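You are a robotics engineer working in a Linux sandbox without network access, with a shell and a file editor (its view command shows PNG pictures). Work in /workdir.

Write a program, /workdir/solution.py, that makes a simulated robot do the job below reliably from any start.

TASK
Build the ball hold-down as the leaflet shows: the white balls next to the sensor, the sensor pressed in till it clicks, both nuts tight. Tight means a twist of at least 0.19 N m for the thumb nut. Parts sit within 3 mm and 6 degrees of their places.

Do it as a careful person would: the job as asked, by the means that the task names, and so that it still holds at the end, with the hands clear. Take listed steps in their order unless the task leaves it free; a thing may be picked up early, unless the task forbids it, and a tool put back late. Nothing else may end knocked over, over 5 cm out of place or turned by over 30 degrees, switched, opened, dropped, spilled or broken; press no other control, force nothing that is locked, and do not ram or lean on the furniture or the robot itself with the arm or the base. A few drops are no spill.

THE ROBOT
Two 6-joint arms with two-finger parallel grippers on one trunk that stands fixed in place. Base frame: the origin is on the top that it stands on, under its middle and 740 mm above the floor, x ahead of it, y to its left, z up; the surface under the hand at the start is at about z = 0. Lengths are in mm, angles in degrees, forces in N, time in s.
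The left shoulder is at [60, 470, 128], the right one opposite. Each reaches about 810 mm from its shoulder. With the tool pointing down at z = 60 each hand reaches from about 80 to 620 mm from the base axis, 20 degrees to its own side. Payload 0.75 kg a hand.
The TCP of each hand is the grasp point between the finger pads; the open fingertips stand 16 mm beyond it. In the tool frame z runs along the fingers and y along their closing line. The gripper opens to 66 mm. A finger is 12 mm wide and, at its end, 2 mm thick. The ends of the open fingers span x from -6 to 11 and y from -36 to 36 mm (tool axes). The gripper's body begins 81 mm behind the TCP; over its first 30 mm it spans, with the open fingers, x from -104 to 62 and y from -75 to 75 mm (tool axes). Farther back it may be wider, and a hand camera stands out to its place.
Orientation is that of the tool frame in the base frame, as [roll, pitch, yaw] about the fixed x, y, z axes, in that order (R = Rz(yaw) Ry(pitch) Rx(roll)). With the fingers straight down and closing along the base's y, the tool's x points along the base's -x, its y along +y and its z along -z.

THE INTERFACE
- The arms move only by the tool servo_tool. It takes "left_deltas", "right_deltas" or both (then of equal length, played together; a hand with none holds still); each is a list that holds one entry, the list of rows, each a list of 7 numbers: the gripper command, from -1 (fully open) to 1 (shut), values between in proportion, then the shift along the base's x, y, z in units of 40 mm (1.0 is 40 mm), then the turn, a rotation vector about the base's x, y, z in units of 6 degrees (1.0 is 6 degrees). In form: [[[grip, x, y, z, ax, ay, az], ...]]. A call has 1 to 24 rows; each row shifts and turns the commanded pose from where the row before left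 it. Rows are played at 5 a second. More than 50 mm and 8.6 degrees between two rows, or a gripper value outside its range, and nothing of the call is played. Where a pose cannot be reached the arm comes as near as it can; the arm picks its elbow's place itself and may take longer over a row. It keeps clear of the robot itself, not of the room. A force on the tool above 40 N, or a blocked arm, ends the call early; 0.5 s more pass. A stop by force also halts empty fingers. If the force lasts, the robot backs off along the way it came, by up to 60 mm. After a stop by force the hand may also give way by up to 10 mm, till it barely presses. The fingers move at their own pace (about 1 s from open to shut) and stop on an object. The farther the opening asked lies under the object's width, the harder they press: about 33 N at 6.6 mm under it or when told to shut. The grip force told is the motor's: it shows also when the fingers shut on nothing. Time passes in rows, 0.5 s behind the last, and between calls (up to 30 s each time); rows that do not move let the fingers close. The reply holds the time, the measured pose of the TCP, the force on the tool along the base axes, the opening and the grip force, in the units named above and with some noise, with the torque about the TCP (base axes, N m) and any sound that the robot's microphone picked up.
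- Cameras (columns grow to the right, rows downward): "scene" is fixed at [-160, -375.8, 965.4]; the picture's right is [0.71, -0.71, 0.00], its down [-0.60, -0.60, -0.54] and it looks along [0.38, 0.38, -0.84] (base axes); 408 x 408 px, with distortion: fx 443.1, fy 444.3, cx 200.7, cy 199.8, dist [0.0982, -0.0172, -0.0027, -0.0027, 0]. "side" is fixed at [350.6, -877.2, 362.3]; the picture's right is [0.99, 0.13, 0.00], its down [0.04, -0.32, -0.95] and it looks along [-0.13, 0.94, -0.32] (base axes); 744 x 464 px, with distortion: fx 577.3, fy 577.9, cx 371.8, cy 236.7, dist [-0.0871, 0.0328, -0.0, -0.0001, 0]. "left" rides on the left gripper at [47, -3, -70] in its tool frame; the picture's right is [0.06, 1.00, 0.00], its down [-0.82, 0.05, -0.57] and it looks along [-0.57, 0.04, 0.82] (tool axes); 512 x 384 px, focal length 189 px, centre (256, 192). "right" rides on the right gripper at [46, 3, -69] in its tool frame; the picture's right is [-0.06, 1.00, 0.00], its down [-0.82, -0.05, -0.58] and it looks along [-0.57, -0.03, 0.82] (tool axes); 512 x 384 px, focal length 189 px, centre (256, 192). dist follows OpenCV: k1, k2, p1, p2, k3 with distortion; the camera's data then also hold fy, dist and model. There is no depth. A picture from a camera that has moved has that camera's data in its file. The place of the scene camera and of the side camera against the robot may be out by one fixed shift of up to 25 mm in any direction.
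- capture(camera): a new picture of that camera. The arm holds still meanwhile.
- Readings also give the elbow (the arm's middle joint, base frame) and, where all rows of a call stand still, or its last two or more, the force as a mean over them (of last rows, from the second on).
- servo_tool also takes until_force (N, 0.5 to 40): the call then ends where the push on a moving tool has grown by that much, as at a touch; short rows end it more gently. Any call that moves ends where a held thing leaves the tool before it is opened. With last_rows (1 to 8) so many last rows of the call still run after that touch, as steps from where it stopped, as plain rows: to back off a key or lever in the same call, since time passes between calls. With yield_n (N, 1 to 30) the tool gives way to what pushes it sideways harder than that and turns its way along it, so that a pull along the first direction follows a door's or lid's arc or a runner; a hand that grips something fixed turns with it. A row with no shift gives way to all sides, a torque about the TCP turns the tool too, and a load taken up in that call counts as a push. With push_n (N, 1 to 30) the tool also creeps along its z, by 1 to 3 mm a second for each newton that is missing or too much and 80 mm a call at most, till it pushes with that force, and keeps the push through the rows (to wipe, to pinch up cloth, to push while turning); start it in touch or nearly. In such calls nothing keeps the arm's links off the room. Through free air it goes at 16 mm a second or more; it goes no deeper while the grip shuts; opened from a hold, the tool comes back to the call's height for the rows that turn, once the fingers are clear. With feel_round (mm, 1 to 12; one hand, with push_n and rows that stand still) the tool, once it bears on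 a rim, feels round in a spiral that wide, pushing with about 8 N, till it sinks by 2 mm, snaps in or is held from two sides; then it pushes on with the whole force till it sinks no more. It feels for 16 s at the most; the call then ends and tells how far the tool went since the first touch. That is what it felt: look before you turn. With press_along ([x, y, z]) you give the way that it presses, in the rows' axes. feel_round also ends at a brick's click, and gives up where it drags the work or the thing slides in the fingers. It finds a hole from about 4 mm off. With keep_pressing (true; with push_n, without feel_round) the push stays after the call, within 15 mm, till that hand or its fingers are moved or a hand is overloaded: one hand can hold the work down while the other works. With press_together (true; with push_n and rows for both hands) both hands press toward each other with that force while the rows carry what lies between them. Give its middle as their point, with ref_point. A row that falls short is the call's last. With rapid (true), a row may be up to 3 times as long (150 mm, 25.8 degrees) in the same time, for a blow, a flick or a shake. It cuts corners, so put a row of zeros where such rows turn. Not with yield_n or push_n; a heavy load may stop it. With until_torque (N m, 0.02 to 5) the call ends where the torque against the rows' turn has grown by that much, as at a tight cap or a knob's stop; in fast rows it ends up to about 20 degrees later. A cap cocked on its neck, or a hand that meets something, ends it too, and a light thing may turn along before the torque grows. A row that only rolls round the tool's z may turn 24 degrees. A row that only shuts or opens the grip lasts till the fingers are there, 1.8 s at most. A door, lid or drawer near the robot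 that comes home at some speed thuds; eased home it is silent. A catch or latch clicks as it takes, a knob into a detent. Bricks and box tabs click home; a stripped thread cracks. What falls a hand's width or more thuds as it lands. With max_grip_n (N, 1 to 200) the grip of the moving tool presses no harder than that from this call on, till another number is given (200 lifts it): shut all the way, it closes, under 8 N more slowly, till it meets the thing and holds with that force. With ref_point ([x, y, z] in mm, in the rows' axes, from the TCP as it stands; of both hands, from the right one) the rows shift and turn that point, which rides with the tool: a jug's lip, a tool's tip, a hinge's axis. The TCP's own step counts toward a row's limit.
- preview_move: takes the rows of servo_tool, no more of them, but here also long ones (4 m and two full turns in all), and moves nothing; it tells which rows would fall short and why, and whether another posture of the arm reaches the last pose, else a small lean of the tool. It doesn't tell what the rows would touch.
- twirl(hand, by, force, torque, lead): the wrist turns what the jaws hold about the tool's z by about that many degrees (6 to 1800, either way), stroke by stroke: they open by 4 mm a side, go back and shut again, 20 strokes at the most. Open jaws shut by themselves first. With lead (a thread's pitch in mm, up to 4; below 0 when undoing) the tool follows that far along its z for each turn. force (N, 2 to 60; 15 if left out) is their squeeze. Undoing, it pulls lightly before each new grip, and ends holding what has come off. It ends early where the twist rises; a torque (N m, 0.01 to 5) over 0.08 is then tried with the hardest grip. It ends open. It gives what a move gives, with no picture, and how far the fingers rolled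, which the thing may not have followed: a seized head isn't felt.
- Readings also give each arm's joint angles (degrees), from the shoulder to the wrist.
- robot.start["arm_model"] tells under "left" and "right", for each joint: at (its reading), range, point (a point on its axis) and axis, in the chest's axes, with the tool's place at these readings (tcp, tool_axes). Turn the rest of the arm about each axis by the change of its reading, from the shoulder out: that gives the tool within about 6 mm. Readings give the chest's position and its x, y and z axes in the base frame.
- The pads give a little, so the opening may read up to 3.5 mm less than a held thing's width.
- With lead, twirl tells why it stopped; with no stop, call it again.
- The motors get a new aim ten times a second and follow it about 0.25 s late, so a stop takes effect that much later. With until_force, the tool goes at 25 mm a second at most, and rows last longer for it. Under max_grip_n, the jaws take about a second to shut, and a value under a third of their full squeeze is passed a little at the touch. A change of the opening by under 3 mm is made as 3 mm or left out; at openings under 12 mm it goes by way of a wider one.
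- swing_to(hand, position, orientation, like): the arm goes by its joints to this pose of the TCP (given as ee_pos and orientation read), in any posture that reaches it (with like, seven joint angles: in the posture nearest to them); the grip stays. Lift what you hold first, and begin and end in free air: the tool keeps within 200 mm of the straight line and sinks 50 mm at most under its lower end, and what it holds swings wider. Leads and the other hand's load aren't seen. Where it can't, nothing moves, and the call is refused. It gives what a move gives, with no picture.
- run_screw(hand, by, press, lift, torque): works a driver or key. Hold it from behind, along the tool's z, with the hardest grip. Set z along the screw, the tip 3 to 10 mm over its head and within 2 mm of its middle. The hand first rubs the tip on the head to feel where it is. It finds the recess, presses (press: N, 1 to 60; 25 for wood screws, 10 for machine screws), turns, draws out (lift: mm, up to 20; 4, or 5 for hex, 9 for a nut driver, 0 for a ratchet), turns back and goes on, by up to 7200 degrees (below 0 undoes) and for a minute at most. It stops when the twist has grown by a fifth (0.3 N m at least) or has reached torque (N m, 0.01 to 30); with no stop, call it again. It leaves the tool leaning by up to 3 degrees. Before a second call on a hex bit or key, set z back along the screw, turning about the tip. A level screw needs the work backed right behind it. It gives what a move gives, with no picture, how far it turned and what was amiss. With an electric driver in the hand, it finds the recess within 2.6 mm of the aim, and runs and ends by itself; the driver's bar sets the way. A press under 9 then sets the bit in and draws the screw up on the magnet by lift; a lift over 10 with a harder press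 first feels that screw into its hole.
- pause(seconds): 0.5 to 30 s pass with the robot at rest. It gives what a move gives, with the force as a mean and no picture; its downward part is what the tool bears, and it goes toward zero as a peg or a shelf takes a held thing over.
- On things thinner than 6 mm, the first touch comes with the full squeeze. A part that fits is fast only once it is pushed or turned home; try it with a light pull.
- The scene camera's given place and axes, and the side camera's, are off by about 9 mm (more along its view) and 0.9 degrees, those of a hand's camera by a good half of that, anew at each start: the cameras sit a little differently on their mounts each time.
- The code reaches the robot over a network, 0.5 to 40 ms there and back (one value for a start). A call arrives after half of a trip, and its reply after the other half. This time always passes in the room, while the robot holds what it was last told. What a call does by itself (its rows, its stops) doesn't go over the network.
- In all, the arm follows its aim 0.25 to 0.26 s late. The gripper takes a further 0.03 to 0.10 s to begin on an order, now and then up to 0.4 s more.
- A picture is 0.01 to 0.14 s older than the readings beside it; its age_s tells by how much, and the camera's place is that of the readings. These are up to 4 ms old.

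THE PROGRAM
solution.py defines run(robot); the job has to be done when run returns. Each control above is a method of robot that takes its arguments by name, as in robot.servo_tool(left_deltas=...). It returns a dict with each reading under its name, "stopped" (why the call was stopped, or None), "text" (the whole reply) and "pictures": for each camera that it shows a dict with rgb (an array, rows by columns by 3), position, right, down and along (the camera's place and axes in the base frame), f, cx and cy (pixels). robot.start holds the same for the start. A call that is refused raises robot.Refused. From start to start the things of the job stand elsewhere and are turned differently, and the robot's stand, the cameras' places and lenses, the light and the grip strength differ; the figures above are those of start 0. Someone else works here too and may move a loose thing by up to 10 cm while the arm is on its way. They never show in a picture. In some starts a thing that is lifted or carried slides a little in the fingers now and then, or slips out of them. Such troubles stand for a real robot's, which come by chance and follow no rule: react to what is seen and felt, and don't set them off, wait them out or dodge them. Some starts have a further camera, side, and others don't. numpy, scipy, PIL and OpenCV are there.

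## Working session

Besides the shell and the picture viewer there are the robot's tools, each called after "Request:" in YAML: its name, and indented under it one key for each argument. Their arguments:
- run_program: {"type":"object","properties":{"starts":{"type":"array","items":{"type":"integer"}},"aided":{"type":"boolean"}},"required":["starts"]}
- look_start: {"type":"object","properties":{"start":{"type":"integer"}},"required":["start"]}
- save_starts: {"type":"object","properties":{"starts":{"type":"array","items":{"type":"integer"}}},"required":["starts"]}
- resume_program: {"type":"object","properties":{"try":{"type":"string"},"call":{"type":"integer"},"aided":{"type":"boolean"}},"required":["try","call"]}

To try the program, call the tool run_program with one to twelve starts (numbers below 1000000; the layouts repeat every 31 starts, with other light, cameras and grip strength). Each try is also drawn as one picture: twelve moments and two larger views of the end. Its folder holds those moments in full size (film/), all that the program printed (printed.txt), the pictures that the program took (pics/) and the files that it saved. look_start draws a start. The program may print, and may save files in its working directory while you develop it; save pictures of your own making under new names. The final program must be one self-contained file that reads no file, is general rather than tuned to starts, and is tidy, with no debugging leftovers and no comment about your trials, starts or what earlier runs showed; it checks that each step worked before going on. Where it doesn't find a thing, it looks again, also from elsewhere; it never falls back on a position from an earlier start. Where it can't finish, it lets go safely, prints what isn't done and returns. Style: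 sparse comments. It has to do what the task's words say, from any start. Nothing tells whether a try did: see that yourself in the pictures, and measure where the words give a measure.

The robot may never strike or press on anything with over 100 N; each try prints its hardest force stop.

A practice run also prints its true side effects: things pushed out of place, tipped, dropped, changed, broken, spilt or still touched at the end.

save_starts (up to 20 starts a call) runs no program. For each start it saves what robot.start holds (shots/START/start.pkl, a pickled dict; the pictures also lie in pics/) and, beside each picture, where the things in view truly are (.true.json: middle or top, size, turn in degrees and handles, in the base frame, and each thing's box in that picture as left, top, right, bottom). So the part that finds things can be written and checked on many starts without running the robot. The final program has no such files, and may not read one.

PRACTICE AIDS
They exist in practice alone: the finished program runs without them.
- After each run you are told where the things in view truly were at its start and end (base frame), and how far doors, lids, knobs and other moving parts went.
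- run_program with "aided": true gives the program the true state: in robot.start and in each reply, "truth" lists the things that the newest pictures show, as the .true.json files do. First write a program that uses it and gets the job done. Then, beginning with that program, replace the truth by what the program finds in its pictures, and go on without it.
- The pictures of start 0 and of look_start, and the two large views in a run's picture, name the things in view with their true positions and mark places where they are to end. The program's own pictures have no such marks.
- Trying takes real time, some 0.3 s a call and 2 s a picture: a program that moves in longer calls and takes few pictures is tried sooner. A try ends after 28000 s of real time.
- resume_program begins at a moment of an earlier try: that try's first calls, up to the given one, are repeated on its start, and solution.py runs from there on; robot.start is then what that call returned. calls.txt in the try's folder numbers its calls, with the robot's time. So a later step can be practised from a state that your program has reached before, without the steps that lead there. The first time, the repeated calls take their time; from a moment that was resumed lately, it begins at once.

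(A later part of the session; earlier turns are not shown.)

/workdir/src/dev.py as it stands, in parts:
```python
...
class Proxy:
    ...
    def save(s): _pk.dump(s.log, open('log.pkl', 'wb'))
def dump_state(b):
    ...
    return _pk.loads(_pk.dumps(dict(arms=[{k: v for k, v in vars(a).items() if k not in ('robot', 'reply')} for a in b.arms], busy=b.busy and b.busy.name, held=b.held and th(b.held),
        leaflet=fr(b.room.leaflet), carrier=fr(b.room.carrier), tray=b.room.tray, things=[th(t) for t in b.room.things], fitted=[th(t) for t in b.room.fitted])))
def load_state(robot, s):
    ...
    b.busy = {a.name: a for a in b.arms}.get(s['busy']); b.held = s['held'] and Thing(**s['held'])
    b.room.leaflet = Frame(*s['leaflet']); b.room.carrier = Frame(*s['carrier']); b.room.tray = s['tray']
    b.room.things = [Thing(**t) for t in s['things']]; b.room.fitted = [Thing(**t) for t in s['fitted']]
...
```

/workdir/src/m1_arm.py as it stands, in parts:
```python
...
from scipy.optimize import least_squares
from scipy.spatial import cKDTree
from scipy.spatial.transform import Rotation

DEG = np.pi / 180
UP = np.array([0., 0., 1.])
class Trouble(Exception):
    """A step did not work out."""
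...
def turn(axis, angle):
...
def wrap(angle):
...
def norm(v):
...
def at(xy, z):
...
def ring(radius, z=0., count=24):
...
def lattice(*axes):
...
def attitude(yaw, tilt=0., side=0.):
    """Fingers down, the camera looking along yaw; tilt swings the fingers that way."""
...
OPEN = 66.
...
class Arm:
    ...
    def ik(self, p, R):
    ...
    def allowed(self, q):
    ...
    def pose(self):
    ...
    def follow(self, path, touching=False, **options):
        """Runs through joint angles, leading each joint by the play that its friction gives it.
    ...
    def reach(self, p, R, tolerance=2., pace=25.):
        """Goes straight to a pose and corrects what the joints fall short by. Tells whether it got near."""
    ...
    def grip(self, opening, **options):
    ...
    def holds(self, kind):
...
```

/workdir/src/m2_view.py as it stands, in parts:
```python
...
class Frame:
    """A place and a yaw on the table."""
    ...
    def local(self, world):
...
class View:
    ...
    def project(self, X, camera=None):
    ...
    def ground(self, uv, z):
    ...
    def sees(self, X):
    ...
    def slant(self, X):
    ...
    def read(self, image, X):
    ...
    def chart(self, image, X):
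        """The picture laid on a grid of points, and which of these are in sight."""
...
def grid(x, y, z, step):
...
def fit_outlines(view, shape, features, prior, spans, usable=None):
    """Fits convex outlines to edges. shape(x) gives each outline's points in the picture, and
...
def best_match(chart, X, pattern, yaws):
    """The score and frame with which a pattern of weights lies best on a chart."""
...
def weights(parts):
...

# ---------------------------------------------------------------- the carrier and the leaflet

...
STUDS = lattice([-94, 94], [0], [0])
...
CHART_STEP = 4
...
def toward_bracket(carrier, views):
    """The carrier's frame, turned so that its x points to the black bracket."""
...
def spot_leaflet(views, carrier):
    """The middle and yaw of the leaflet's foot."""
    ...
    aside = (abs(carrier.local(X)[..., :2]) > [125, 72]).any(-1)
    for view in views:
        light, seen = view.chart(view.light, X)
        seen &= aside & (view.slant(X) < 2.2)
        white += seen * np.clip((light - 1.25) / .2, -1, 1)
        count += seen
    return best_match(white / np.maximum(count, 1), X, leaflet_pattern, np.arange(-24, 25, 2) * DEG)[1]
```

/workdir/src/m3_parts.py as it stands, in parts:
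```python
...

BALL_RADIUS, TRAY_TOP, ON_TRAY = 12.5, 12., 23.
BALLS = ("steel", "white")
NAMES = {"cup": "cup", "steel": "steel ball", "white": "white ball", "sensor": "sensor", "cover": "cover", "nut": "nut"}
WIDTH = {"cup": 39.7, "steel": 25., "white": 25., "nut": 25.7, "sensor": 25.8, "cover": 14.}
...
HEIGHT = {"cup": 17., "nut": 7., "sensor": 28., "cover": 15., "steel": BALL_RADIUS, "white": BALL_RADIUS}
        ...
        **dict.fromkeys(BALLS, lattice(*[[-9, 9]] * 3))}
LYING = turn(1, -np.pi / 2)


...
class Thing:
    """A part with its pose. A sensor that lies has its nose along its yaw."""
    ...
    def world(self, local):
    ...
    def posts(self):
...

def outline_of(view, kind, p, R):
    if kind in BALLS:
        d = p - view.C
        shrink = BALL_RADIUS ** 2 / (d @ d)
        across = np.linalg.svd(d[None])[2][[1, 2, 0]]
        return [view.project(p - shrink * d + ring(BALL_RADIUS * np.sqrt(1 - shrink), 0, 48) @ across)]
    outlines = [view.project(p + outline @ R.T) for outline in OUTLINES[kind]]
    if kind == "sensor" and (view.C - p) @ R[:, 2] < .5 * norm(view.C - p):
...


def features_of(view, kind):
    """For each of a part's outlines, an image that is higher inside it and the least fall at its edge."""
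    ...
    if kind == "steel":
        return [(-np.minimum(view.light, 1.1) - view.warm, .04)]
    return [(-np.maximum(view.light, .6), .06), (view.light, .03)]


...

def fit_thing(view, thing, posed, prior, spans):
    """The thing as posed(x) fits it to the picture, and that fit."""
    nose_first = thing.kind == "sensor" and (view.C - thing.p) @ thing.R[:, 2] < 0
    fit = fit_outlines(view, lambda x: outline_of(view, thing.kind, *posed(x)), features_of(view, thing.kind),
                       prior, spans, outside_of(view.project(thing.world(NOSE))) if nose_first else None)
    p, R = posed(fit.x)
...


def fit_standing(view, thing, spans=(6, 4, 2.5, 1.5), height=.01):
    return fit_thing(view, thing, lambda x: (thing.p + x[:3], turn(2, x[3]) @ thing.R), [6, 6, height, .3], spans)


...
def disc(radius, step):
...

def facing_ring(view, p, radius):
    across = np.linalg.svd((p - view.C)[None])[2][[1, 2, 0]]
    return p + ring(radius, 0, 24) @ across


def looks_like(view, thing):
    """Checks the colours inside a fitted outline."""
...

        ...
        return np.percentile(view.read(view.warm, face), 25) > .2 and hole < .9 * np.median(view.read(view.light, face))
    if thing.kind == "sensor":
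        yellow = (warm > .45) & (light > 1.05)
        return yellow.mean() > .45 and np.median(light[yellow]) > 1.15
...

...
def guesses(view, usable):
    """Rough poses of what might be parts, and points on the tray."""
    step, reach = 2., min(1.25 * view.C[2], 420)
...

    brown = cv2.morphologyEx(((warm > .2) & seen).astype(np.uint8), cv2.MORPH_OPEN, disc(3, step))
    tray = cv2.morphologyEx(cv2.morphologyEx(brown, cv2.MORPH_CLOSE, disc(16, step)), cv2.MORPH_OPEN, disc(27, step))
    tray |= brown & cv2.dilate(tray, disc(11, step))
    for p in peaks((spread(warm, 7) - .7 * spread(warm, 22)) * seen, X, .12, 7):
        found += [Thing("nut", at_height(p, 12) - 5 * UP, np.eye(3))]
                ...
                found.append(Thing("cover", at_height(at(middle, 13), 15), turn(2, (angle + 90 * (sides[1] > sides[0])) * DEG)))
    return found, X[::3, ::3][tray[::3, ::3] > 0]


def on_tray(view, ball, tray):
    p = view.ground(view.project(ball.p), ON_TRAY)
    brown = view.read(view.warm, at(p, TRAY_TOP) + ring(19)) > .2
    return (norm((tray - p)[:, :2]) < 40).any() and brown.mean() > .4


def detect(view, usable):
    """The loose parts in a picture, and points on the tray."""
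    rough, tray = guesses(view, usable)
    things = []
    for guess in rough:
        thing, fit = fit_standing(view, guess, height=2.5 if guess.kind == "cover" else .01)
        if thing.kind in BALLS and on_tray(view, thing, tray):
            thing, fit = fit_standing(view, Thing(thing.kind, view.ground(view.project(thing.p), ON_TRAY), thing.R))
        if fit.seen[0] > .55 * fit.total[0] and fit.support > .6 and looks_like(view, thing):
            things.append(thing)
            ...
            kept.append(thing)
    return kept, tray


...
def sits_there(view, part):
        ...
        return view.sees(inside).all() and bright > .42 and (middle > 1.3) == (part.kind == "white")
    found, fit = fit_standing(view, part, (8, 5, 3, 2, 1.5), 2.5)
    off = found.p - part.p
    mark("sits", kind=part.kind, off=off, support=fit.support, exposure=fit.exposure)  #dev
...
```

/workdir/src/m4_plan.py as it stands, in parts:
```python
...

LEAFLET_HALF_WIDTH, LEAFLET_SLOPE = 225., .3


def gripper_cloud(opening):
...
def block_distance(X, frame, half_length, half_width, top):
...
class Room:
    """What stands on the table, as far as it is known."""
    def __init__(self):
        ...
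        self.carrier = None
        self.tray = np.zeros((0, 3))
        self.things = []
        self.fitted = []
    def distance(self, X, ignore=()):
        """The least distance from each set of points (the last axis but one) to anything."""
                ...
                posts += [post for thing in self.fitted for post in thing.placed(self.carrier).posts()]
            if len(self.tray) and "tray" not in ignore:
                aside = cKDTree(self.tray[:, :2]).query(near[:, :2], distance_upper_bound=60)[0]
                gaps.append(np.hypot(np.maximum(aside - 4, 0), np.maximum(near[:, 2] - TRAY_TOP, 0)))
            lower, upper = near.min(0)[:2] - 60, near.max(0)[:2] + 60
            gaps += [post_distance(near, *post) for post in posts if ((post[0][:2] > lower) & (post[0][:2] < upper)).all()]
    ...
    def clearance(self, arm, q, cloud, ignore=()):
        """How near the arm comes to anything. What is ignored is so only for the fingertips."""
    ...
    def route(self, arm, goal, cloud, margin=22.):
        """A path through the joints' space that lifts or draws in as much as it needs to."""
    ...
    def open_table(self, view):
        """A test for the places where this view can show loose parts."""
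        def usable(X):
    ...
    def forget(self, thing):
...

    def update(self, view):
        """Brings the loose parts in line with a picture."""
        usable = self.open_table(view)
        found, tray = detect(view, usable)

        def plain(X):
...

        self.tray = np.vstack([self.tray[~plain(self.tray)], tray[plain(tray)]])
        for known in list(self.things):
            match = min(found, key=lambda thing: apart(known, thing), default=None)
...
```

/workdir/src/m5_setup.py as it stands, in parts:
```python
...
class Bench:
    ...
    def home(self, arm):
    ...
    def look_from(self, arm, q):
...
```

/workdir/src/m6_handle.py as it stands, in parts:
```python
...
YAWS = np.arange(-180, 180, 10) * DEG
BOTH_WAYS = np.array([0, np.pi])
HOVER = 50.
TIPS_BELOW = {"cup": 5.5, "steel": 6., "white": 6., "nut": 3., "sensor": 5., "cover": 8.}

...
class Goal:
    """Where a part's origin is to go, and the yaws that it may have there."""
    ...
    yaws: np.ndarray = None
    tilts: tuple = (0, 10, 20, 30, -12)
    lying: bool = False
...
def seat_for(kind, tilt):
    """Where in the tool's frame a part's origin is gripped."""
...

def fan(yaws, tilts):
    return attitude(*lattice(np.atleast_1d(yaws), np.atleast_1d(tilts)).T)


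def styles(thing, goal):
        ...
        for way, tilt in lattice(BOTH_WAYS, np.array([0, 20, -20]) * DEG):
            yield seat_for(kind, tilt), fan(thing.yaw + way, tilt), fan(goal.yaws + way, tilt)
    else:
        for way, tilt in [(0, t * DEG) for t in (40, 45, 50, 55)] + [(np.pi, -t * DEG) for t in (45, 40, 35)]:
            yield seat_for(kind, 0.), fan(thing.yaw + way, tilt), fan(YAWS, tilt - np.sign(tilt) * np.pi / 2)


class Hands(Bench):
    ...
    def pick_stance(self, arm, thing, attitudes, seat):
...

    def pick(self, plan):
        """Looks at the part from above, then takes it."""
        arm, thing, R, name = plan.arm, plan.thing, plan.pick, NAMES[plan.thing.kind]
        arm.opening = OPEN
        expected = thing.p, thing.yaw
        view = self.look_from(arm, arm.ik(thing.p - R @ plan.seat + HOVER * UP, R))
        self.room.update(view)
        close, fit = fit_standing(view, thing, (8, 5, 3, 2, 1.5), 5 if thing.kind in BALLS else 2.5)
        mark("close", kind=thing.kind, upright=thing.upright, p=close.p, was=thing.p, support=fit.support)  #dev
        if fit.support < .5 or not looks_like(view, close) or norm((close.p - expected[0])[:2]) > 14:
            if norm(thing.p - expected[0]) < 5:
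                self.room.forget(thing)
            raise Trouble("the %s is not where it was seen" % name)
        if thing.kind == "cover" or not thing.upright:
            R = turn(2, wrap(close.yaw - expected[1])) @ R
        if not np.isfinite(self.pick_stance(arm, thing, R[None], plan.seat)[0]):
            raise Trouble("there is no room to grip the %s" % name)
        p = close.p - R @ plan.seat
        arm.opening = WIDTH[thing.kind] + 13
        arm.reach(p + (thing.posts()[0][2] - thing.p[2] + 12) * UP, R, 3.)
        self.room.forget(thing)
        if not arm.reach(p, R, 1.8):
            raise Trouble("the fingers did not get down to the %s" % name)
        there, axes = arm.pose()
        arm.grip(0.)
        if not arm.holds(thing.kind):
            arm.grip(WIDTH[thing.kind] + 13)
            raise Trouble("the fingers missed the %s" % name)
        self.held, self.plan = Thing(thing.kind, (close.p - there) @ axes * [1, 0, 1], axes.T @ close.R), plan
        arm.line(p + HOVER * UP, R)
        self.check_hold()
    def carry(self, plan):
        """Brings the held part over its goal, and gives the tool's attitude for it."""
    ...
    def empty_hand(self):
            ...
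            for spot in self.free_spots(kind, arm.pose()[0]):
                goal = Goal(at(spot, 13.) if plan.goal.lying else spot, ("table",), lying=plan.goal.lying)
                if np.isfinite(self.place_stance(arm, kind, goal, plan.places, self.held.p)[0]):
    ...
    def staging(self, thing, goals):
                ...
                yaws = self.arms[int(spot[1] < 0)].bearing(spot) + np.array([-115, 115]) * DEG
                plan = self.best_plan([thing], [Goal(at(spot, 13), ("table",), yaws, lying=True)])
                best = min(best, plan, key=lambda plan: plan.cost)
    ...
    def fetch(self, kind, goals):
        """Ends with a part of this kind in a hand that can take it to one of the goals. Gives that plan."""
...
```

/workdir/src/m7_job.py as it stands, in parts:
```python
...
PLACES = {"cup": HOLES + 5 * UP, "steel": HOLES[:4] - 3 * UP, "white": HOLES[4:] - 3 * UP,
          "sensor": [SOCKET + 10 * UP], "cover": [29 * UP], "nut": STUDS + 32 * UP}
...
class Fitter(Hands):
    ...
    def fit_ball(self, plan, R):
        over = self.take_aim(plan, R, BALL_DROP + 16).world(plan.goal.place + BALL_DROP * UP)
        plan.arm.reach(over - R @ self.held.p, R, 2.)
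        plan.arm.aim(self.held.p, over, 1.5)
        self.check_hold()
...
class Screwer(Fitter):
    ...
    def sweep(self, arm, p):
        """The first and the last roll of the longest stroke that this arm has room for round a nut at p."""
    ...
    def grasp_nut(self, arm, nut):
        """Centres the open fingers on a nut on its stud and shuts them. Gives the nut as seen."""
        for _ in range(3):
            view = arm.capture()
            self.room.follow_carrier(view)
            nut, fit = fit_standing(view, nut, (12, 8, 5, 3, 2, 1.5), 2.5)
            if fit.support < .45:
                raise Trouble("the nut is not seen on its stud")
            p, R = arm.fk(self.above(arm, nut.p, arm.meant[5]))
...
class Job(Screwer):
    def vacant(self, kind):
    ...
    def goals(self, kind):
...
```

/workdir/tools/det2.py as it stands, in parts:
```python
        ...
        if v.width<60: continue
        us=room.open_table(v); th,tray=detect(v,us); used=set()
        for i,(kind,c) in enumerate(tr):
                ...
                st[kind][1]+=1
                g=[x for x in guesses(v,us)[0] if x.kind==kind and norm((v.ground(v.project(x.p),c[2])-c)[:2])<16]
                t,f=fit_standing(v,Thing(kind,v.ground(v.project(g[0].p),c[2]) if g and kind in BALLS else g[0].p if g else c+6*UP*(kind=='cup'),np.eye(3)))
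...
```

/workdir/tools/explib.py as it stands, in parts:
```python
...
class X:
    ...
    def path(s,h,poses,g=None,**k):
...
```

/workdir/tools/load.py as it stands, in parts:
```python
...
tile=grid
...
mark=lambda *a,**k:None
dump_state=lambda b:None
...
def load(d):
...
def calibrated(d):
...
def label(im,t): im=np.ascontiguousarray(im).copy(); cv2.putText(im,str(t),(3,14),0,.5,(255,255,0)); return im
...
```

View /workdir/v/a.png

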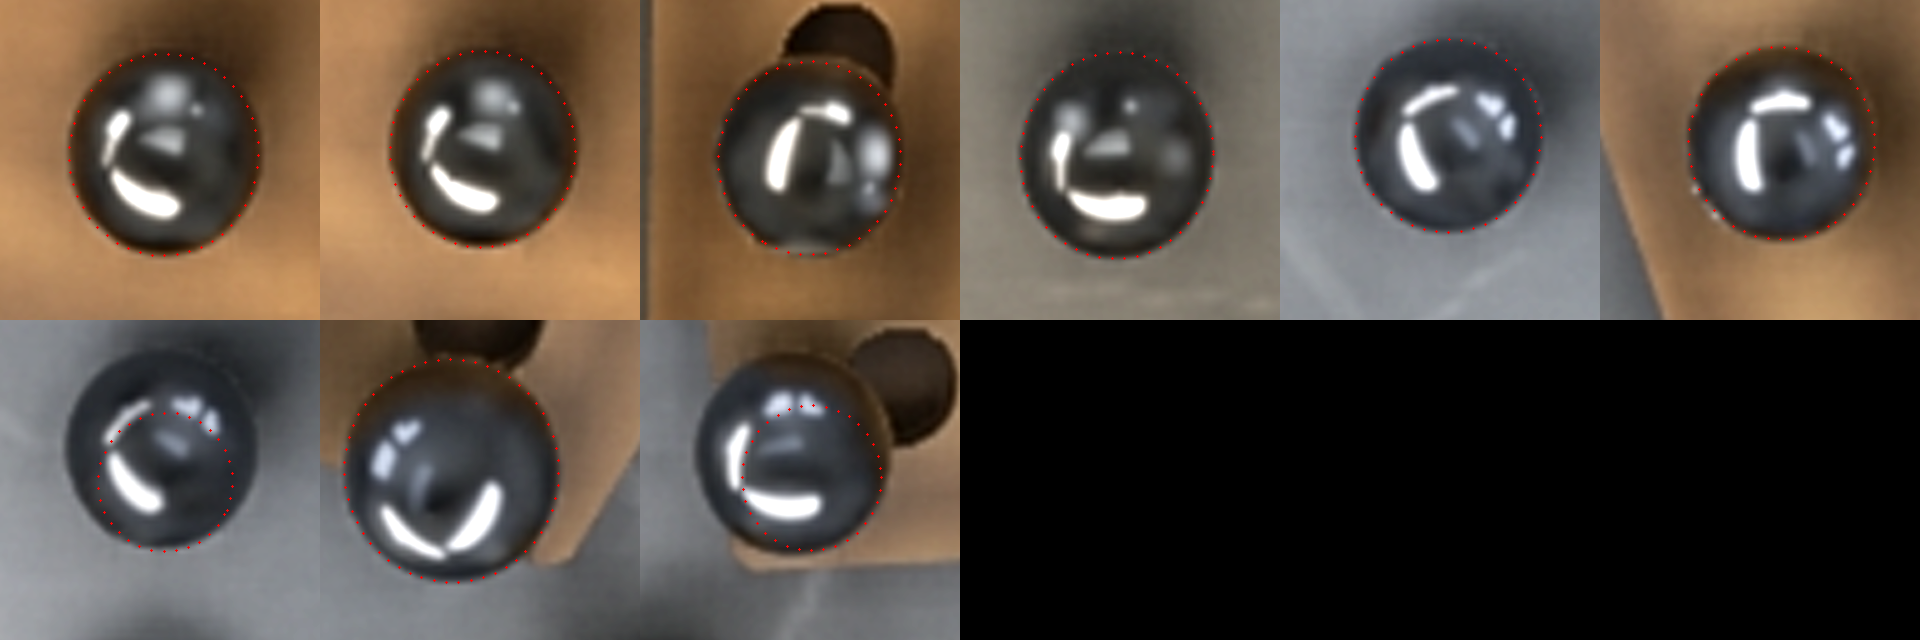

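```bash
cd /workdir; cat > tools/ed.py <<'E'
def sub(f,a,b):
    f='/workdir/src/'+f; s=open(f).read(); assert s.count(a)==1,(f,a,s.count(a)); open(f,'w').write(s.replace(a,b))
E
cd tools; python - <<'E'
from ed import sub
f='m3_parts.py'
sub(f,'''        d = p - view.C
        shrink = BALL_RADIUS ** 2 / (d @ d)
        across = np.linalg.svd(d[None])[2][[1, 2, 0]]
        return [view.project(p - shrink * d + ring(BALL_RADIUS * np.sqrt(1 - shrink), 0, 48) @ across)]
''','''        radius = BALL_RADIUS - MIRRORED_RIM * (kind == "steel")
        shrink = (radius / norm(p - view.C)) ** 2
        return [view.project(facing_ring(view, p - shrink * (p - view.C), radius * np.sqrt(1 - shrink), 48))]
''')
sub(f,'BALLS = ("steel", "white")\n','MIRRORED_RIM = .6\nBALLS = ("steel", "white")\n')
sub(f,'''def facing_ring(view, p, radius):
    across = np.linalg.svd((p - view.C)[None])[2][[1, 2, 0]]
    return p + ring(radius, 0, 24) @ across


''','')
sub(f,'''def outline_of(view''','''def facing_ring(view, p, radius, count=24):
    across = np.linalg.svd((p - view.C)[None])[2][[1, 2, 0]]
    return p + ring(radius, 0, count) @ across


def outline_of(view''')
sub(f,'''        return [(-np.minimum(view.light, 1.1) - view.warm, .04)]
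''','''        return [(-cv2.morphologyEx(view.light, cv2.MORPH_OPEN, disc(3.5, 1)) - view.warm, .04)]
''')
sub(f,'''def fit_thing(view, thing, posed, prior, spans):''','''def fit_thing(view, thing, posed, prior, spans, outlines=2):''')
sub(f,'''    fit = fit_outlines(view, lambda x: outline_of(view, thing.kind, *posed(x)), features_of(view, thing.kind),
''','''    fit = fit_outlines(view, lambda x: outline_of(view, thing.kind, *posed(x)), features_of(view, thing.kind)[:outlines],
''')
sub(f,'''def fit_standing(view, thing, spans=(6, 4, 2.5, 1.5), height=.01):
    return fit_thing(view, thing, lambda x: (thing.p + x[:3], turn(2, x[3]) @ thing.R), [6, 6, height, .3], spans)
''','''def fit_standing(view, thing, spans=(6, 4, 2.5, 1.5), height=.01, outlines=2):
    return fit_thing(view, thing, lambda x: (thing.p + x[:3], turn(2, x[3]) @ thing.R), [6, 6, height, .3], spans, outlines)
''')
sub(f,'''    found, fit = fit_standing(view, part, (8, 5, 3, 2, 1.5), 2.5)
''','''    found, fit = fit_standing(view, part, (8, 5, 3, 2, 1.5), 2.5, 1 if part.kind == "cover" else 2)
''')
sub(f,'''def detect(view, usable):
    """The loose parts in a picture, and points on the tray."""
    rough, tray = guesses(view, usable)
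    things = []
    for guess in rough:
''','''def detect(view, usable, known=()):
    """The loose parts in a picture, and points on the tray."""
    rough, tray = guesses(view, usable)
    things = []
    for guess in rough + [t for t in known if view.sees(t.p) and view.slant(t.p) < 1.25 and usable(t.p)]:
''')
sub(f,'''    if thing.kind == "sensor":
        yellow =''','''    if thing.kind == "sensor" and thing.upright:
        face, dot = thing.world(ring(8.5, 9.8)), np.median(view.read(view.light, thing.world(ring(4, 9.8))))
        return np.percentile(view.read(view.warm, face), 25) > .3 and dot < .6 * np.median(view.read(view.light, face))
    if thing.kind == "sensor":
        yellow =''')
sub('m4_plan.py','found, tray = detect(view, usable)','found, tray = detect(view, usable, self.things)')
f='m1_arm.py'
sub(f,'''        for _ in range(3):
            if not free or norm(self.pose()[0] - p) < tolerance:
                break
            free = self.follow([self.ik(p, R)])
''','''        for _ in range(3):
            before = norm(self.pose()[0] - p)
            if not free or before < tolerance:
                break
            free = self.follow([self.ik(p, R)]) and norm(self.pose()[0] - p) < max(4, .8 * before)
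''')
f='m6_handle.py'
sub(f,'tilts: tuple = (0, 10, 20, 30, -12)','tilts: tuple = (0, 10, 20, 30, -12, -22, -32)')
sub(f,'''def fan(yaws, tilts):
    return attitude(*lattice(np.atleast_1d(yaws), np.atleast_1d(tilts)).T)
''','''def fan(yaws, tilts, sides=0.):
    return attitude(*lattice(*map(np.atleast_1d, (yaws, tilts, sides))).T)
''')
sub(f,'''            yield seat_for(kind, tilt), fan(thing.yaw + way, tilt), fan(goal.yaws + way, tilt)
''','''            yield seat_for(kind, tilt), fan(thing.yaw + way, tilt, SIDES), fan(goal.yaws + way, tilt)
''')
sub(f,'''            yield seat_for(kind, 0.), fan(thing.yaw + way, tilt), fan(YAWS, tilt - np.sign(tilt) * np.pi / 2)
''','''            yield seat_for(kind, 0.), fan(thing.yaw + way, tilt, SIDES), fan(YAWS, tilt - np.sign(tilt) * np.pi / 2)
''')
sub(f,'HOVER = 50.\n','SIDES = np.array([0, -10, 10, -20, 20]) * DEG\nHOVER = 50.\n')
sub(f,'''    def pick(self, plan):
        """Looks at the part from above, then takes it."""
        arm, thing, R, name = plan.arm, plan.thing, plan.pick, NAMES[plan.thing.kind]
        arm.opening = OPEN
        expected = thing.p, thing.yaw
        view = self.look_from(arm, arm.ik(thing.p - R @ plan.seat + HOVER * UP, R))
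        self.room.update(view)
        close, fit = fit_standing(view, thing, (8, 5, 3, 2, 1.5), 5 if thing.kind in BALLS else 2.5)
        mark("close", kind=thing.kind, upright=thing.upright, p=close.p, was=thing.p, support=fit.support)  #dev
        if fit.support < .5 or not looks_like(view, close) or norm((close.p - expected[0])[:2]) > 14:
            if norm(thing.p - expected[0]) < 5:
                self.room.forget(thing)
            raise Trouble("the %s is not where it was seen" % name)
        if thing.kind == "cover" or not thing.upright:
            R = turn(2, wrap(close.yaw - expected[1])) @ R
        if not np.isfinite(self.pick_stance(arm, thing, R[None], plan.seat)[0]):
            raise Trouble("there is no room to grip the %s" % name)
        p = close.p - R @ plan.seat
        arm.opening = WIDTH[thing.kind] + 13
        arm.reach(p + (thing.posts()[0][2] - thing.p[2] + 12) * UP, R, 3.)
        self.room.forget(thing)
        if not arm.reach(p, R, 1.8):
            raise Trouble("the fingers did not get down to the %s" % name)
        there, axes = arm.pose()
        arm.grip(0.)
        if not arm.holds(thing.kind):
            arm.grip(WIDTH[thing.kind] + 13)
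            raise Trouble("the fingers missed the %s" % name)
        self.held, self.plan = Thing(thing.kind, (close.p - there) @ axes * [1, 0, 1], axes.T @ close.R), plan
''','''    def sight(self, arm, q, thing):
        """A close picture of a loose part, and the part as that shows it."""
        expected = thing.p
        view = self.look_from(arm, q)
        self.room.update(view)
        close, fit = fit_standing(view, thing, (8, 5, 3, 2, 1.5), 4.)
        mark("close", kind=thing.kind, upright=thing.upright, p=close.p, was=thing.p, support=fit.support)  #dev
        if fit.support > .5 and looks_like(view, close) and norm((close.p - expected)[:2]) < 20:
            return view, close
        if norm(thing.p - expected) < 5:
            self.room.forget(thing)
        raise Trouble("the %s is not where it was seen" % NAMES[thing.kind])

    def pinpoint(self, arm, q, thing):
        """Measures a part from q. A ball, on the table or the tray, takes two pictures to tell which."""
        rolled = [q + np.eye(6)[5] * angle for angle in (-1.1, 1.1) if thing.kind in BALLS]
        rolled = [r for r in rolled if arm.allowed(r) and self.room.clearance(arm, r, gripper_cloud(OPEN)) > 12]
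        sights = [self.sight(arm, pose, thing) for pose in sorted(rolled, key=lambda r: abs(r[5] - arm.q[5]))[:1] + [q]]

        def doubt(z):
            spots = [view.ground(view.project(close.p), z) for view, close in sights]
            return norm(spots[0] - spots[-1]) + .2 * abs(z - sights[-1][1].p[2])

        low = HEIGHT[thing.kind] if thing.upright else LYING_HEIGHT
        view, close = sights[-1]
        mark("level", kind=thing.kind, doubts=[doubt(low), doubt(ON_TRAY)], count=len(sights))  #dev
        level = min(low, ON_TRAY if thing.kind in BALLS else low + TRAY_TOP, key=doubt)
        thing.p, thing.R = view.ground(view.project(close.p), level), close.R

    def pick(self, plan):
        """Looks at the part from above, then takes it."""
        arm, thing, R, name = plan.arm, plan.thing, plan.pick, NAMES[plan.thing.kind]
        arm.opening, yaw = OPEN, thing.yaw
        self.pinpoint(arm, arm.ik(thing.p - R @ plan.seat + HOVER * UP, R), thing)
        if thing.kind == "cover":
            R = turn(2, wrap(2 * (thing.yaw - yaw)) / 2) @ R
        elif not thing.upright:
            R = turn(2, thing.yaw - yaw) @ R
        if not np.isfinite(self.pick_stance(arm, thing, R[None], plan.seat)[0]):
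            raise Trouble("there is no room to grip the %s" % name)
        p = thing.p - R @ plan.seat
        arm.opening = WIDTH[thing.kind] + 13
        arm.reach(p + (thing.posts()[0][2] - thing.p[2] + 12) * UP, R, 3.)
        if not arm.reach(p, R, 1.8):
            raise Trouble("the fingers did not get down to the %s" % name)
        there, axes = arm.pose()
        arm.grip(0.)
        if not arm.holds(thing.kind):
            arm.grip(WIDTH[thing.kind] + 13)
            raise Trouble("the fingers missed the %s" % name)
        self.room.forget(thing)
        self.held, self.plan = Thing(thing.kind, (thing.p - there) @ axes * [1, 0, 1], axes.T @ thing.R), plan
''')
sub(f,'goal = Goal(at(spot, 13.) if','goal = Goal(at(spot, LYING_HEIGHT) if')
sub(f,'[Goal(at(spot, 13), ("table",)','[Goal(at(spot, LYING_HEIGHT), ("table",)')
sub('m3_parts.py','LYING = turn(1, -np.pi / 2)\n','LYING, LYING_HEIGHT = turn(1, -np.pi / 2), 13.\n')
f='m7_job.py'
sub(f,'''        plan.arm.reach(over - R @ self.held.p, R, 2.)
''','''        plan.arm.reach(at(over - R @ self.held.p, (over - R @ plan.seat)[2]), R, 2.)
''')
E
time python det2.py 033 70; cp ../v/a.png ../v/b.png; python det.py | tail -1
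```

```text
{'steel': [152, 7, 1], 'white': [121, 1, 2], 'nut': [130, 1, 0], 'sensor': [20, 0, 0], 'cup': [251, 2, 0], 'cover': [13, 0, 0]} Counter({('steel', ''): 3, ('steel', 'S'): 2, ('steel', 'L'): 2, ('cup', 'S'): 2, ('nut', ''): 1, ('white', ''): 1})
{'steel': [256, 4, 2], 'white': [146, 1, 0], 'nut': [160, 4, 0], 'sensor': [27, 0, 1], 'cup': [389, 6, 0], 'cover': [21, 0, 0]} 0.38248836723240937 {'steel': array([2.03, 5.22]), 'white': array([1.83, 4.79]), 'nut': array([2.09, 4.57]), 'cup': array([2.08, 4.04]), 'cover': array([2.23, 5.02])}
real	1m21.112s
user	1m19.049s
sys	0m2.504s
```

View /workdir/v/b.png

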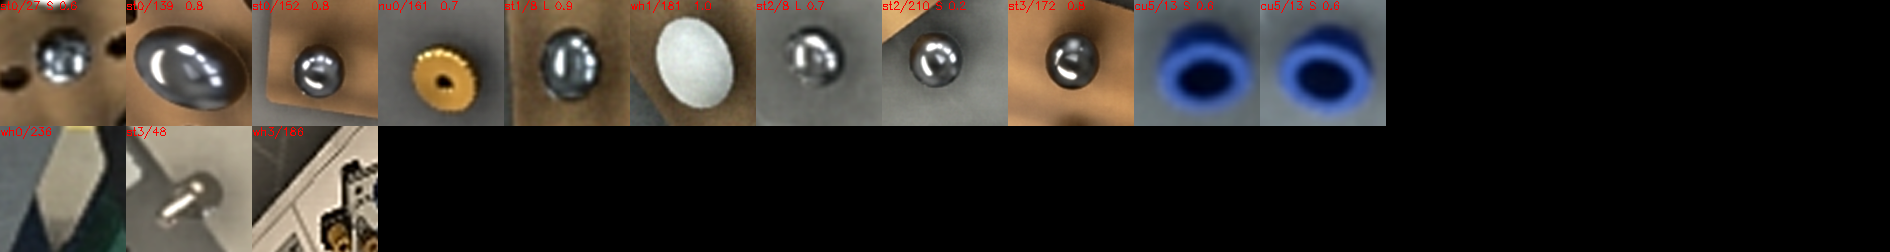

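View /workdir/v/a.png

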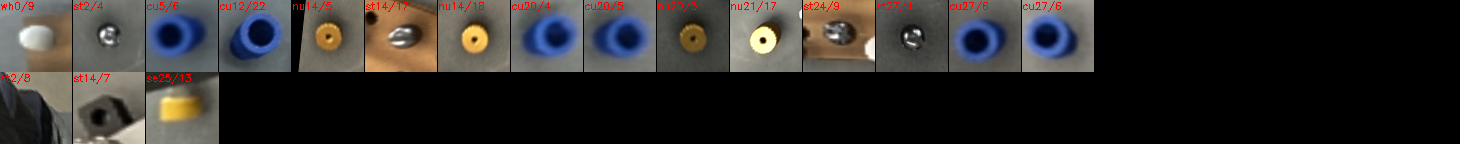

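```bash
cd /workdir/tools; python - <<'E'
from ed import sub
f='m3_parts.py'
sub(f,'''def on_tray(view, ball, tray):
    p = view.ground(view.project(ball.p), ON_TRAY)
    brown = view.read(view.warm, at(p, TRAY_TOP) + ring(19)) > .2
    return (norm((tray - p)[:, :2]) < 40).any() and brown.mean() > .4
''','''def fit_ball(view, guess, tray):
    """The ball fitted on the table or on the tray, whichever its size and its surroundings speak for."""
    low, high = (replace(guess, p=view.ground(view.project(guess.p), z)) for z in (BALL_RADIUS, ON_TRAY))
    if not (norm((tray - high.p)[:, :2]) < 40).any():
        return fit_standing(view, low)
    low, high = fit_standing(view, low), fit_standing(view, high)
    brown = view.read(view.warm, at(high[0].p, TRAY_TOP) + ring(19)) > .2
    return high if high[0].score - low[0].score + brown.mean() > .4 else low
''')
sub(f,'''        thing, fit = fit_standing(view, guess, height=2.5 if guess.kind == "cover" else .01)
        if thing.kind in BALLS and on_tray(view, thing, tray):
            thing, fit = fit_standing(view, Thing(thing.kind, view.ground(view.project(thing.p), ON_TRAY), thing.R))
''','''        if guess.kind in BALLS:
            thing, fit = fit_ball(view, guess, tray)
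        else:
            thing, fit = fit_standing(view, guess, height=2.5 if guess.kind == "cover" else .01)
''')
E
sed -i 's/def fit_ball(view, guess, tray)/def settle_ball(view, guess, tray)/; s/thing, fit = fit_ball(view, guess, tray)/thing, fit = settle_ball(view, guess, tray)/' ../src/m3_parts.py
python det2.py 033 70
cat > plan.py <<'E'
from load import *
import sys,collections
NM={'ball cup':'cup','steel ball':'steel','nylon ball':'white','thumb nut':'nut','ball cover':'cover'}
class Sim(Job):
    def travel(s,arm,goal,load=None):
        if s.busy not in (None,arm): s.travel(s.busy,s.home(s.busy))
        s.busy=arm; c=gripper_cloud(arm.opening); s.room.route(arm,goal,c if load is None else np.vstack([c,load])); arm.q=arm.meant=goal
    def pick(s,plan):
        arm,t,R=plan.arm,plan.thing,plan.pick; arm.opening=OPEN; s.picks+=1
        s.travel(arm,arm.ik(t.p-R@plan.seat+HOVER*UP,R)); s.room.forget(t); s.held,s.plan=Thing(t.kind,plan.seat,R.T@t.R),plan; arm.opening=0; arm.width=WIDTH[t.kind]
        s.tilts.append((t.kind,round(np.arccos(-R[2,2])/DEG)))
    def set_down(s,plan):
        R=s.carry(plan); t=Thing(s.held.kind,plan.goal.p,R@s.held.R,trust=2); t.R=turn(2,t.yaw)@(LYING if plan.goal.lying else np.eye(3)); s.room.things.append(t); s.held=None
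def states():
    out={}
    for d in runs('0'):
        if int(d[:3])>=32:
            try: out[int(d.split('start')[1].split('_')[0])%31]=state_of(d,0)
            except Exception: pass
    f='/workdir/v/states008.pkl'
    if not os.path.exists(f):
        S={}
        for d in runs('008'):
            r=calibrated(d); b=Job.__new__(Job); b.arms=list(r.arms.values()); b.busy=b.arms[1]; b.room=room=Room(); room.carrier=toward_bracket(r.found,r.views); room.leaflet=spot_leaflet(r.views,r.found)
            for v in r.views[2:]: room.update(v)
            S[int(d.split('start')[1])]=dump_state(b)
        pickle.dump(S,open(f,'wb'))
    return {**pickle.load(open(f,'rb')),**out}
def simulate(st,seed,kinds=PLACES):
    b=load_state(None,pickle.loads(pickle.dumps(st))); b.__class__=Sim; b.picks=0; b.tilts=[]; rng=np.random.default_rng(seed)
    for a in b.arms: a.q=a.meant=b.home(a)
    if seed:
        for t in b.room.things:
            if t.kind in('sensor','nut','cover') or rng.random()<.3:
                for _ in range(30):
                    o=Thing(t.kind,t.p+at(rng.normal(0,45,2).clip(-75,75),0),turn(2,rng.uniform(0,6.3))@t.R)
                    if t.kind in BALLS: o.p[2]=12.5
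                    if all(b.room.distance(at(p,8)[None],(t,'table'))>r+15 for p,r,_ in o.posts()): t.p,t.R=o.p,o.R; break
    for kind in PLACES:
        while b.vacant(kind):
            if kind not in kinds:
                b.room.things=[t for t in b.room.things if t.kind!=kind]; b.room.fitted.append(Thing(kind,np.array(b.vacant(kind)[0]),np.eye(3))); continue
            try:
                plan=b.fetch(kind,b.goals(kind)); b.carry(plan); b.held=None; b.room.fitted.append(Thing(kind,np.array(plan.goal.place),np.eye(3)))
            except Trouble as e:
                return b,'%s %s leaflet %s'%(e,[(t.p.round().tolist(),b.room.leaflet.local(t.p).round().tolist()[:2],round(t.yaw/DEG)) for t in b.room.things if t.kind==kind][:2],(b.room.leaflet.origin.round(),round(b.room.leaflet.yaw/DEG)))
    sw=[max(np.ptp(b.sweep(a,at(p,52)))/DEG for a in b.arms) for p in b.room.carrier.world(STUDS)]
    return b,'ok sweeps %s'%np.round(sw)
if __name__=='__main__':
    for n,st in sorted(states().items()):
        for seed in eval(sys.argv[1]):
            t=time.time(); b,r=simulate(st,seed and seed*100+n,sys.argv[2].split(',') if len(sys.argv)>2 else PLACES)
            if not seed or not r.startswith('ok'): print(n,seed,b.picks,'%.0fs'%(time.time()-t),r,flush=True)
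E
time python plan.py '[0]'
```

```text
{'steel': [153, 6, 1], 'white': [121, 1, 2], 'nut': [130, 1, 0], 'sensor': [20, 0, 0], 'cup': [251, 2, 0], 'cover': [13, 0, 0]} Counter({('steel', ''): 3, ('steel', 'L'): 2, ('cup', 'S'): 2, ('nut', ''): 1, ('white', ''): 1, ('steel', 'S'): 1})
0 0 18 11s ok sweeps [300. 300.]
1 0 11 15s the white ball cannot be brought to its place [([281.0, -173.0, 13.0], [-157.0, -89.0], 0)] leaflet (array([438., -84.,   0.]), 0)
2 0 19 23s ok sweeps [300. 300.]
3 0 18 10s ok sweeps [300. 300.]
4 0 18 10s ok sweeps [300. 300.]
5 0 18 13s ok sweeps [300. 300.]
6 0 17 10s ok sweeps [300. 300.]
12 0 18 19s ok sweeps [130. 300.]
14 0 9 19s the steel ball cannot be brought to its place [([184.0, -204.0, 12.0], [-359.0, -232.0], 0), ([181.0, -34.0, 13.0], [-355.0, -62.0], 0)] leaflet (array([534.,  40.,   0.]), 2)
20 0 9 15s the steel ball cannot be brought to its place [([296.0, -272.0, 12.0], [-231.0, -236.0], 0)] leaflet (array([510., -20.,   0.]), 4)
21 0 18 9s ok sweeps [300. 300.]
24 0 11 10s the white ball cannot be brought to its place [([218.0, -179.0, 13.0], [-205.0, -306.0], 0)] leaflet (array([454., 104.,   0.]), -6)
25 0 20 29s ok sweeps [130. 300.]
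26 0 17 9s ok sweeps [300. 300.]
27 0 18 25s ok sweeps [300. 300.]
29 0 19 26s ok sweeps [300. 300.]
real	6m35.890s
user	6m32.677s
sys	0m3.823s
```

```bash
cd /workdir/tools; cat > a.py <<'E'
from plan import *
S=states(); ims=[]
for n in (1,14,20,24):
    b=load_state(None,S[n]); im=np.full((600,500,3),90,np.uint8); P=lambda p:(int(100-p[1]),int(560-p[0]))
    for p in b.room.tray: cv2.circle(im,P(p),2,(200,140,60),-1)
    for t in b.room.things:
        for p,r,_ in t.posts(): cv2.circle(im,P(p),int(r),(255,255,255),1)
        cv2.putText(im,'%s %d t%d'%(t.kind[:2],t.p[2],t.trust),P(t.p),0,.4,(255,255,0))
    for f in glob.glob(f'/workdir/shots/{n}/pics/*scene*.true.json'):
        J=json.load(open(f))
        for t in (J if isinstance(J,list) else J.get('things',J)):
            if 'ball' in t['name']: c=t.get('centre') or t.get('middle'); cv2.circle(im,P(c),3,(0,255,0) if c[2]>18 else (255,0,0),-1)
    c=b.room.carrier.world(lattice([-106,106],[-53,53],[0]))[[0,1,3,2]]; cv2.polylines(im,[np.array([P(p) for p in c])],True,(0,0,255))
    ims.append(label(im,n))
save('a.png',tile(ims,4))
E
python a.py
```

```text
(no output)
```

View /workdir/v/a.png

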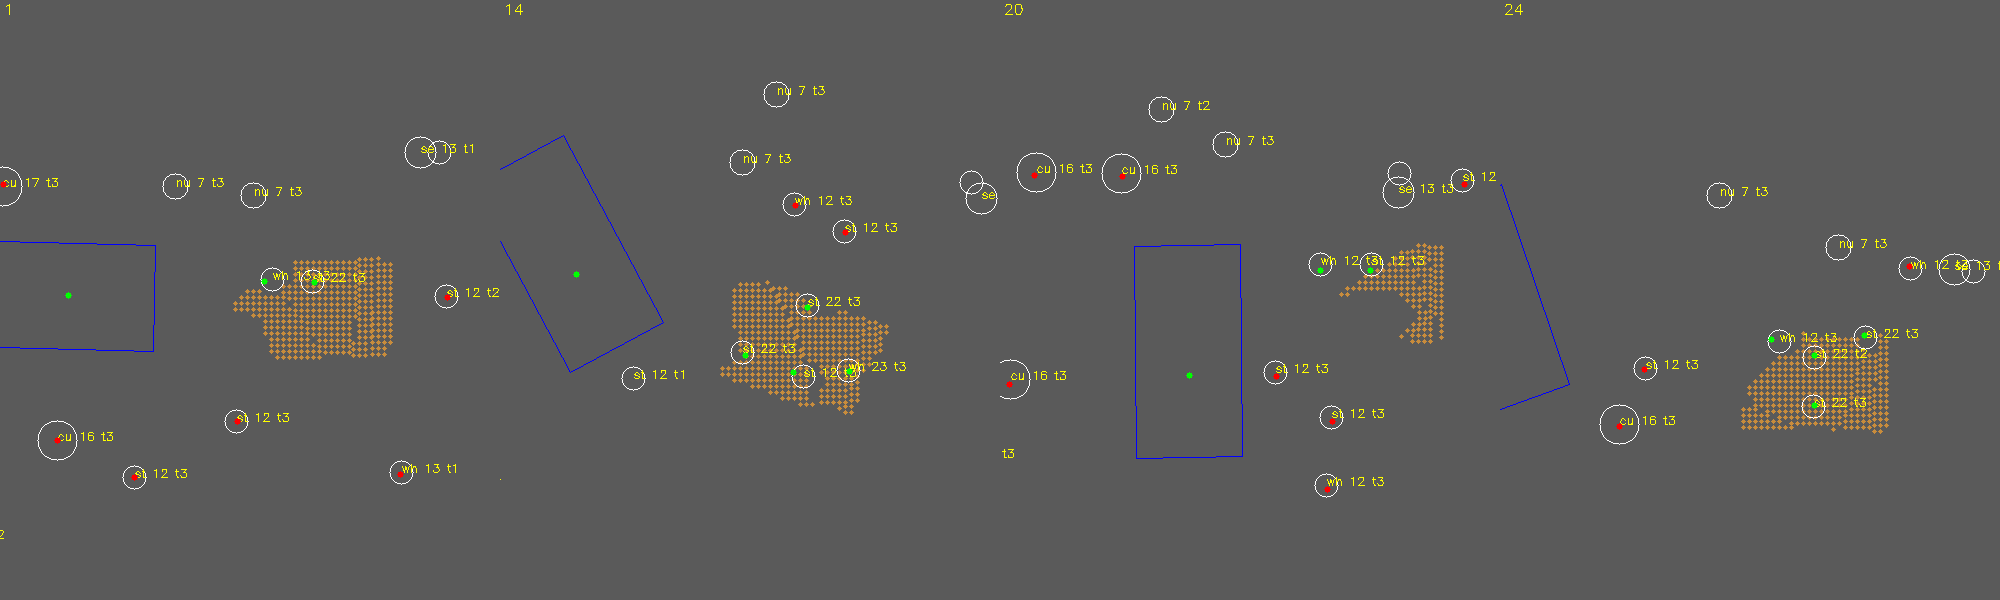

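```bash
cd /workdir/tools; python - <<'E'
from ed import sub
f='m3_parts.py'
sub(f,'''    """Rough poses of what might be parts, and points on the tray."""''','''    """Rough poses of what might be parts."""''')
sub(f,'''    brown = cv2.morphologyEx(((warm > .2) & seen).astype(np.uint8), cv2.MORPH_OPEN, disc(3, step))
    tray = cv2.morphologyEx(cv2.morphologyEx(brown, cv2.MORPH_CLOSE, disc(16, step)), cv2.MORPH_OPEN, disc(27, step))
    tray |= brown & cv2.dilate(tray, disc(11, step))
''','')
sub(f,'''    return found, X[::3, ::3][tray[::3, ::3] > 0]
''','''    return found
''')
s=open('/workdir/src/'+f).read(); i=s.index('def settle_ball'); j=s.index('def detect(')
sub(f,s[i:j],'')
sub(f,'''def detect(view, usable, known=()):
    """The loose parts in a picture, and points on the tray."""
    rough, tray = guesses(view, usable)
    things = []
    for guess in rough + [t for t in known if view.sees(t.p) and view.slant(t.p) < 1.25 and usable(t.p)]:
        if guess.kind in BALLS:
            thing, fit = settle_ball(view, guess, tray)
        else:
            thing, fit = fit_standing(view, guess, height=2.5 if guess.kind == "cover" else .01)
''','''def settled(view, ball, tray):
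    """The ball, moved along its line of sight onto the tray or the table."""
    uv = view.project(ball.p)
    raised = tray and (abs(tray.local(view.ground(uv, 18.))[:2]) < TRAY + 5).all()
    return replace(ball, p=view.ground(uv, ON_TRAY if raised else BALL_RADIUS))


def detect(view, usable, known, tray):
    """The loose parts in a picture."""
    things = []
    for guess in guesses(view, usable) + [t for t in known if view.sees(t.p) and view.slant(t.p) < 1.25 and usable(t.p)]:
        if guess.kind in BALLS:
            guess = settled(view, fit_standing(view, settled(view, guess, tray), (8, 5, 3))[0], tray)
        thing, fit = fit_standing(view, guess, height=2.5 if guess.kind == "cover" else .01)
''')
sub(f,'    return kept, tray\n','    return kept\n')
sub(f,'BALL_RADIUS, TRAY_TOP, ON_TRAY = 12.5, 12., 23.\n','BALL_RADIUS, ON_TRAY = 12.5, 23.\n')
f='m2_view.py'
sub(f,'the carrier and the leaflet','the carrier, the leaflet and the tray')
open('/workdir/src/'+f,'a').write('''

TRAY, TRAY_TOP = np.array([75., 50.]), 12.


@lru_cache(maxsize=None)
def tray_pattern(yaw):
    reach = np.arange(-108, 109, CHART_STEP)
    beyond = (abs(lattice(reach, reach, [0]) @ turn(2, yaw))[:, :2] - TRAY).max(1)
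    return weights([(beyond < 0, .5), ((beyond < 0) & (beyond > -12), .5), ((beyond > 0) & (beyond < 12), -.5)])
''')
f='m4_plan.py'
sub(f,'''        self.tray = np.zeros((0, 3))
''','''        self.tray = None
        self.brown = np.zeros(TABLE.shape[:2], np.float32)
''')
sub(f,'LEAFLET_HALF_WIDTH, LEAFLET_SLOPE = 225., .3\n','LEAFLET_HALF_WIDTH, LEAFLET_SLOPE = 225., .3\nTABLE = grid((-40, 580), (-560, 560), TRAY_TOP, CHART_STEP)\n')
sub(f,'''            if len(self.tray) and "tray" not in ignore:
                aside = cKDTree(self.tray[:, :2]).query(near[:, :2], distance_upper_bound=60)[0]
                gaps.append(np.hypot(np.maximum(aside - 4, 0), np.maximum(near[:, 2] - TRAY_TOP, 0)))
''','''            if self.tray and "tray" not in ignore:
                gaps.append(block_distance(near, self.tray, *TRAY, TRAY_TOP))
''')
sub(f,'''    def update(self, view):
        """Brings the loose parts in line with a picture."""
        usable = self.open_table(view)
        found, tray = detect(view, usable, self.things)
''','''    def follow_tray(self, view):
        (top, seen), (foot, _) = view.chart(view.warm, TABLE), view.chart(view.warm, TABLE * [1, 1, 0])
        seen &= self.open_table(view)(TABLE) & (view.slant(TABLE) < 1.3)
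        change = .6 * seen * ((np.minimum(top, foot) > .2) - self.brown)
        self.brown += change
        if abs(change).sum() > 40:
            score, frame = best_match(self.brown, TABLE, tray_pattern, np.arange(0, 180, 3) * DEG)
            self.tray = Frame(at(frame.origin, 0), frame.yaw) if score > .2 else None

    def update(self, view):
        """Brings the loose parts in line with a picture."""
        usable = self.open_table(view)
        self.follow_tray(view)
        found = detect(view, usable, self.things, self.tray)
''')
sub(f,'''        self.tray = np.vstack([self.tray[~plain(self.tray)], tray[plain(tray)]])
''','')
sub('m1_arm.py','from scipy.spatial import cKDTree\n','')
sub('m5_setup.py','''        for view in views:
            self.room.update(view)
''','''        for view in views:
            self.room.follow_tray(view)
        for view in views:
            self.room.update(view)
''')
sub('dev.py',"tray=b.room.tray,","tray=b.room.tray and fr(b.room.tray), brown=b.room.brown,")
sub('dev.py',"b.room.tray = s['tray']","b.room.tray = Frame(*s['tray']) if 'brown' in s and s['tray'] else None; b.room.brown = s.get('brown', b.room.brown)")
E
python - <<'E'
s=open('plan.py').read(); i=s.index('def states'); j=s.index('def simulate')
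s=s[:i]+'''def states():
    f='/workdir/v/states.pkl'; S=pickle.load(open(f,'rb')) if os.path.exists(f) else {}
    for d in runs('0'):
        n=int(d.split('start')[1].split('_')[0])%31
        if n in S or not(int(d[:3])>=32 or d[:3]=='008'): continue
        if d[:3]=='008':
            r=calibrated(d); b=Job.__new__(Job); b.arms=list(r.arms.values()); b.busy=b.arms[1]; b.room=room=Room(); room.carrier=toward_bracket(r.found,r.views); room.leaflet=spot_leaflet(r.views,r.found); V=r.views[2:]
        else:
            try: b=resumed(d)
            except Exception: continue
            room=b.room; room.things=[]; V=list(b.V.values())[:22]
        for v in V: room.follow_tray(v)
        for v in V: room.update(v)
        S[n]=dump_state(b); pickle.dump(S,open(f,'wb'))
    return S
'''+s[j:]
open('plan.py','w').write(s)
s=open('det2.py').read().replace('th,tray=detect(v,us)','room.follow_tray(v); th=detect(v,us,[],room.tray)').replace('guesses(v,us)[0]','guesses(v,us)'); open('det2.py','w').write(s)
s=open('det.py').read().replace('th,tray=detect(v,us)','room.follow_tray(v); th=detect(v,us,[],room.tray)'); open('det.py','w').write(s)
E
cat > a.py <<'E'
from plan import *
S=states(); ims=[]
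for n in sorted(S):
    b=load_state(None,S[n]); im=np.full((420,470,3),90,np.uint8); P=lambda p:(int(20-p[1]),int(460-p[0]))
    for p,w in zip(TABLE.reshape(-1,3),b.room.brown.ravel()):
        if w>.1: cv2.circle(im,P(p),2,(int(90+140*w),int(90+50*w),60),-1)
    for t in b.room.things:
        for p,r,_ in t.posts(): cv2.circle(im,P(p),int(r),(255,255,255),1)
        cv2.putText(im,'%s %d t%d'%(t.kind[:2],t.p[2],t.trust),P(t.p),0,.4,(255,255,0))
    for f in glob.glob(f'/workdir/shots/{n}/pics/*scene*.true.json'):
        J=json.load(open(f))
        for t in (J if isinstance(J,list) else J.get('things',J)):
            if 'ball' in t['name']: c=t.get('centre') or t.get('middle'); cv2.circle(im,P(c),3,(0,255,0) if c[2]>18 else (255,0,0),-1)
    c=b.room.tray.world(lattice([-75,75],[-50,50],[0]))[[0,1,3,2]]; cv2.polylines(im,[np.array([P(p) for p in c])],True,(0,0,255))
    ims.append(label(im,n))
save('a.png',tile(ims,4))
E
time python a.py
```

```text
real	6m8.491s
user	6m1.042s
sys	0m5.837s
```

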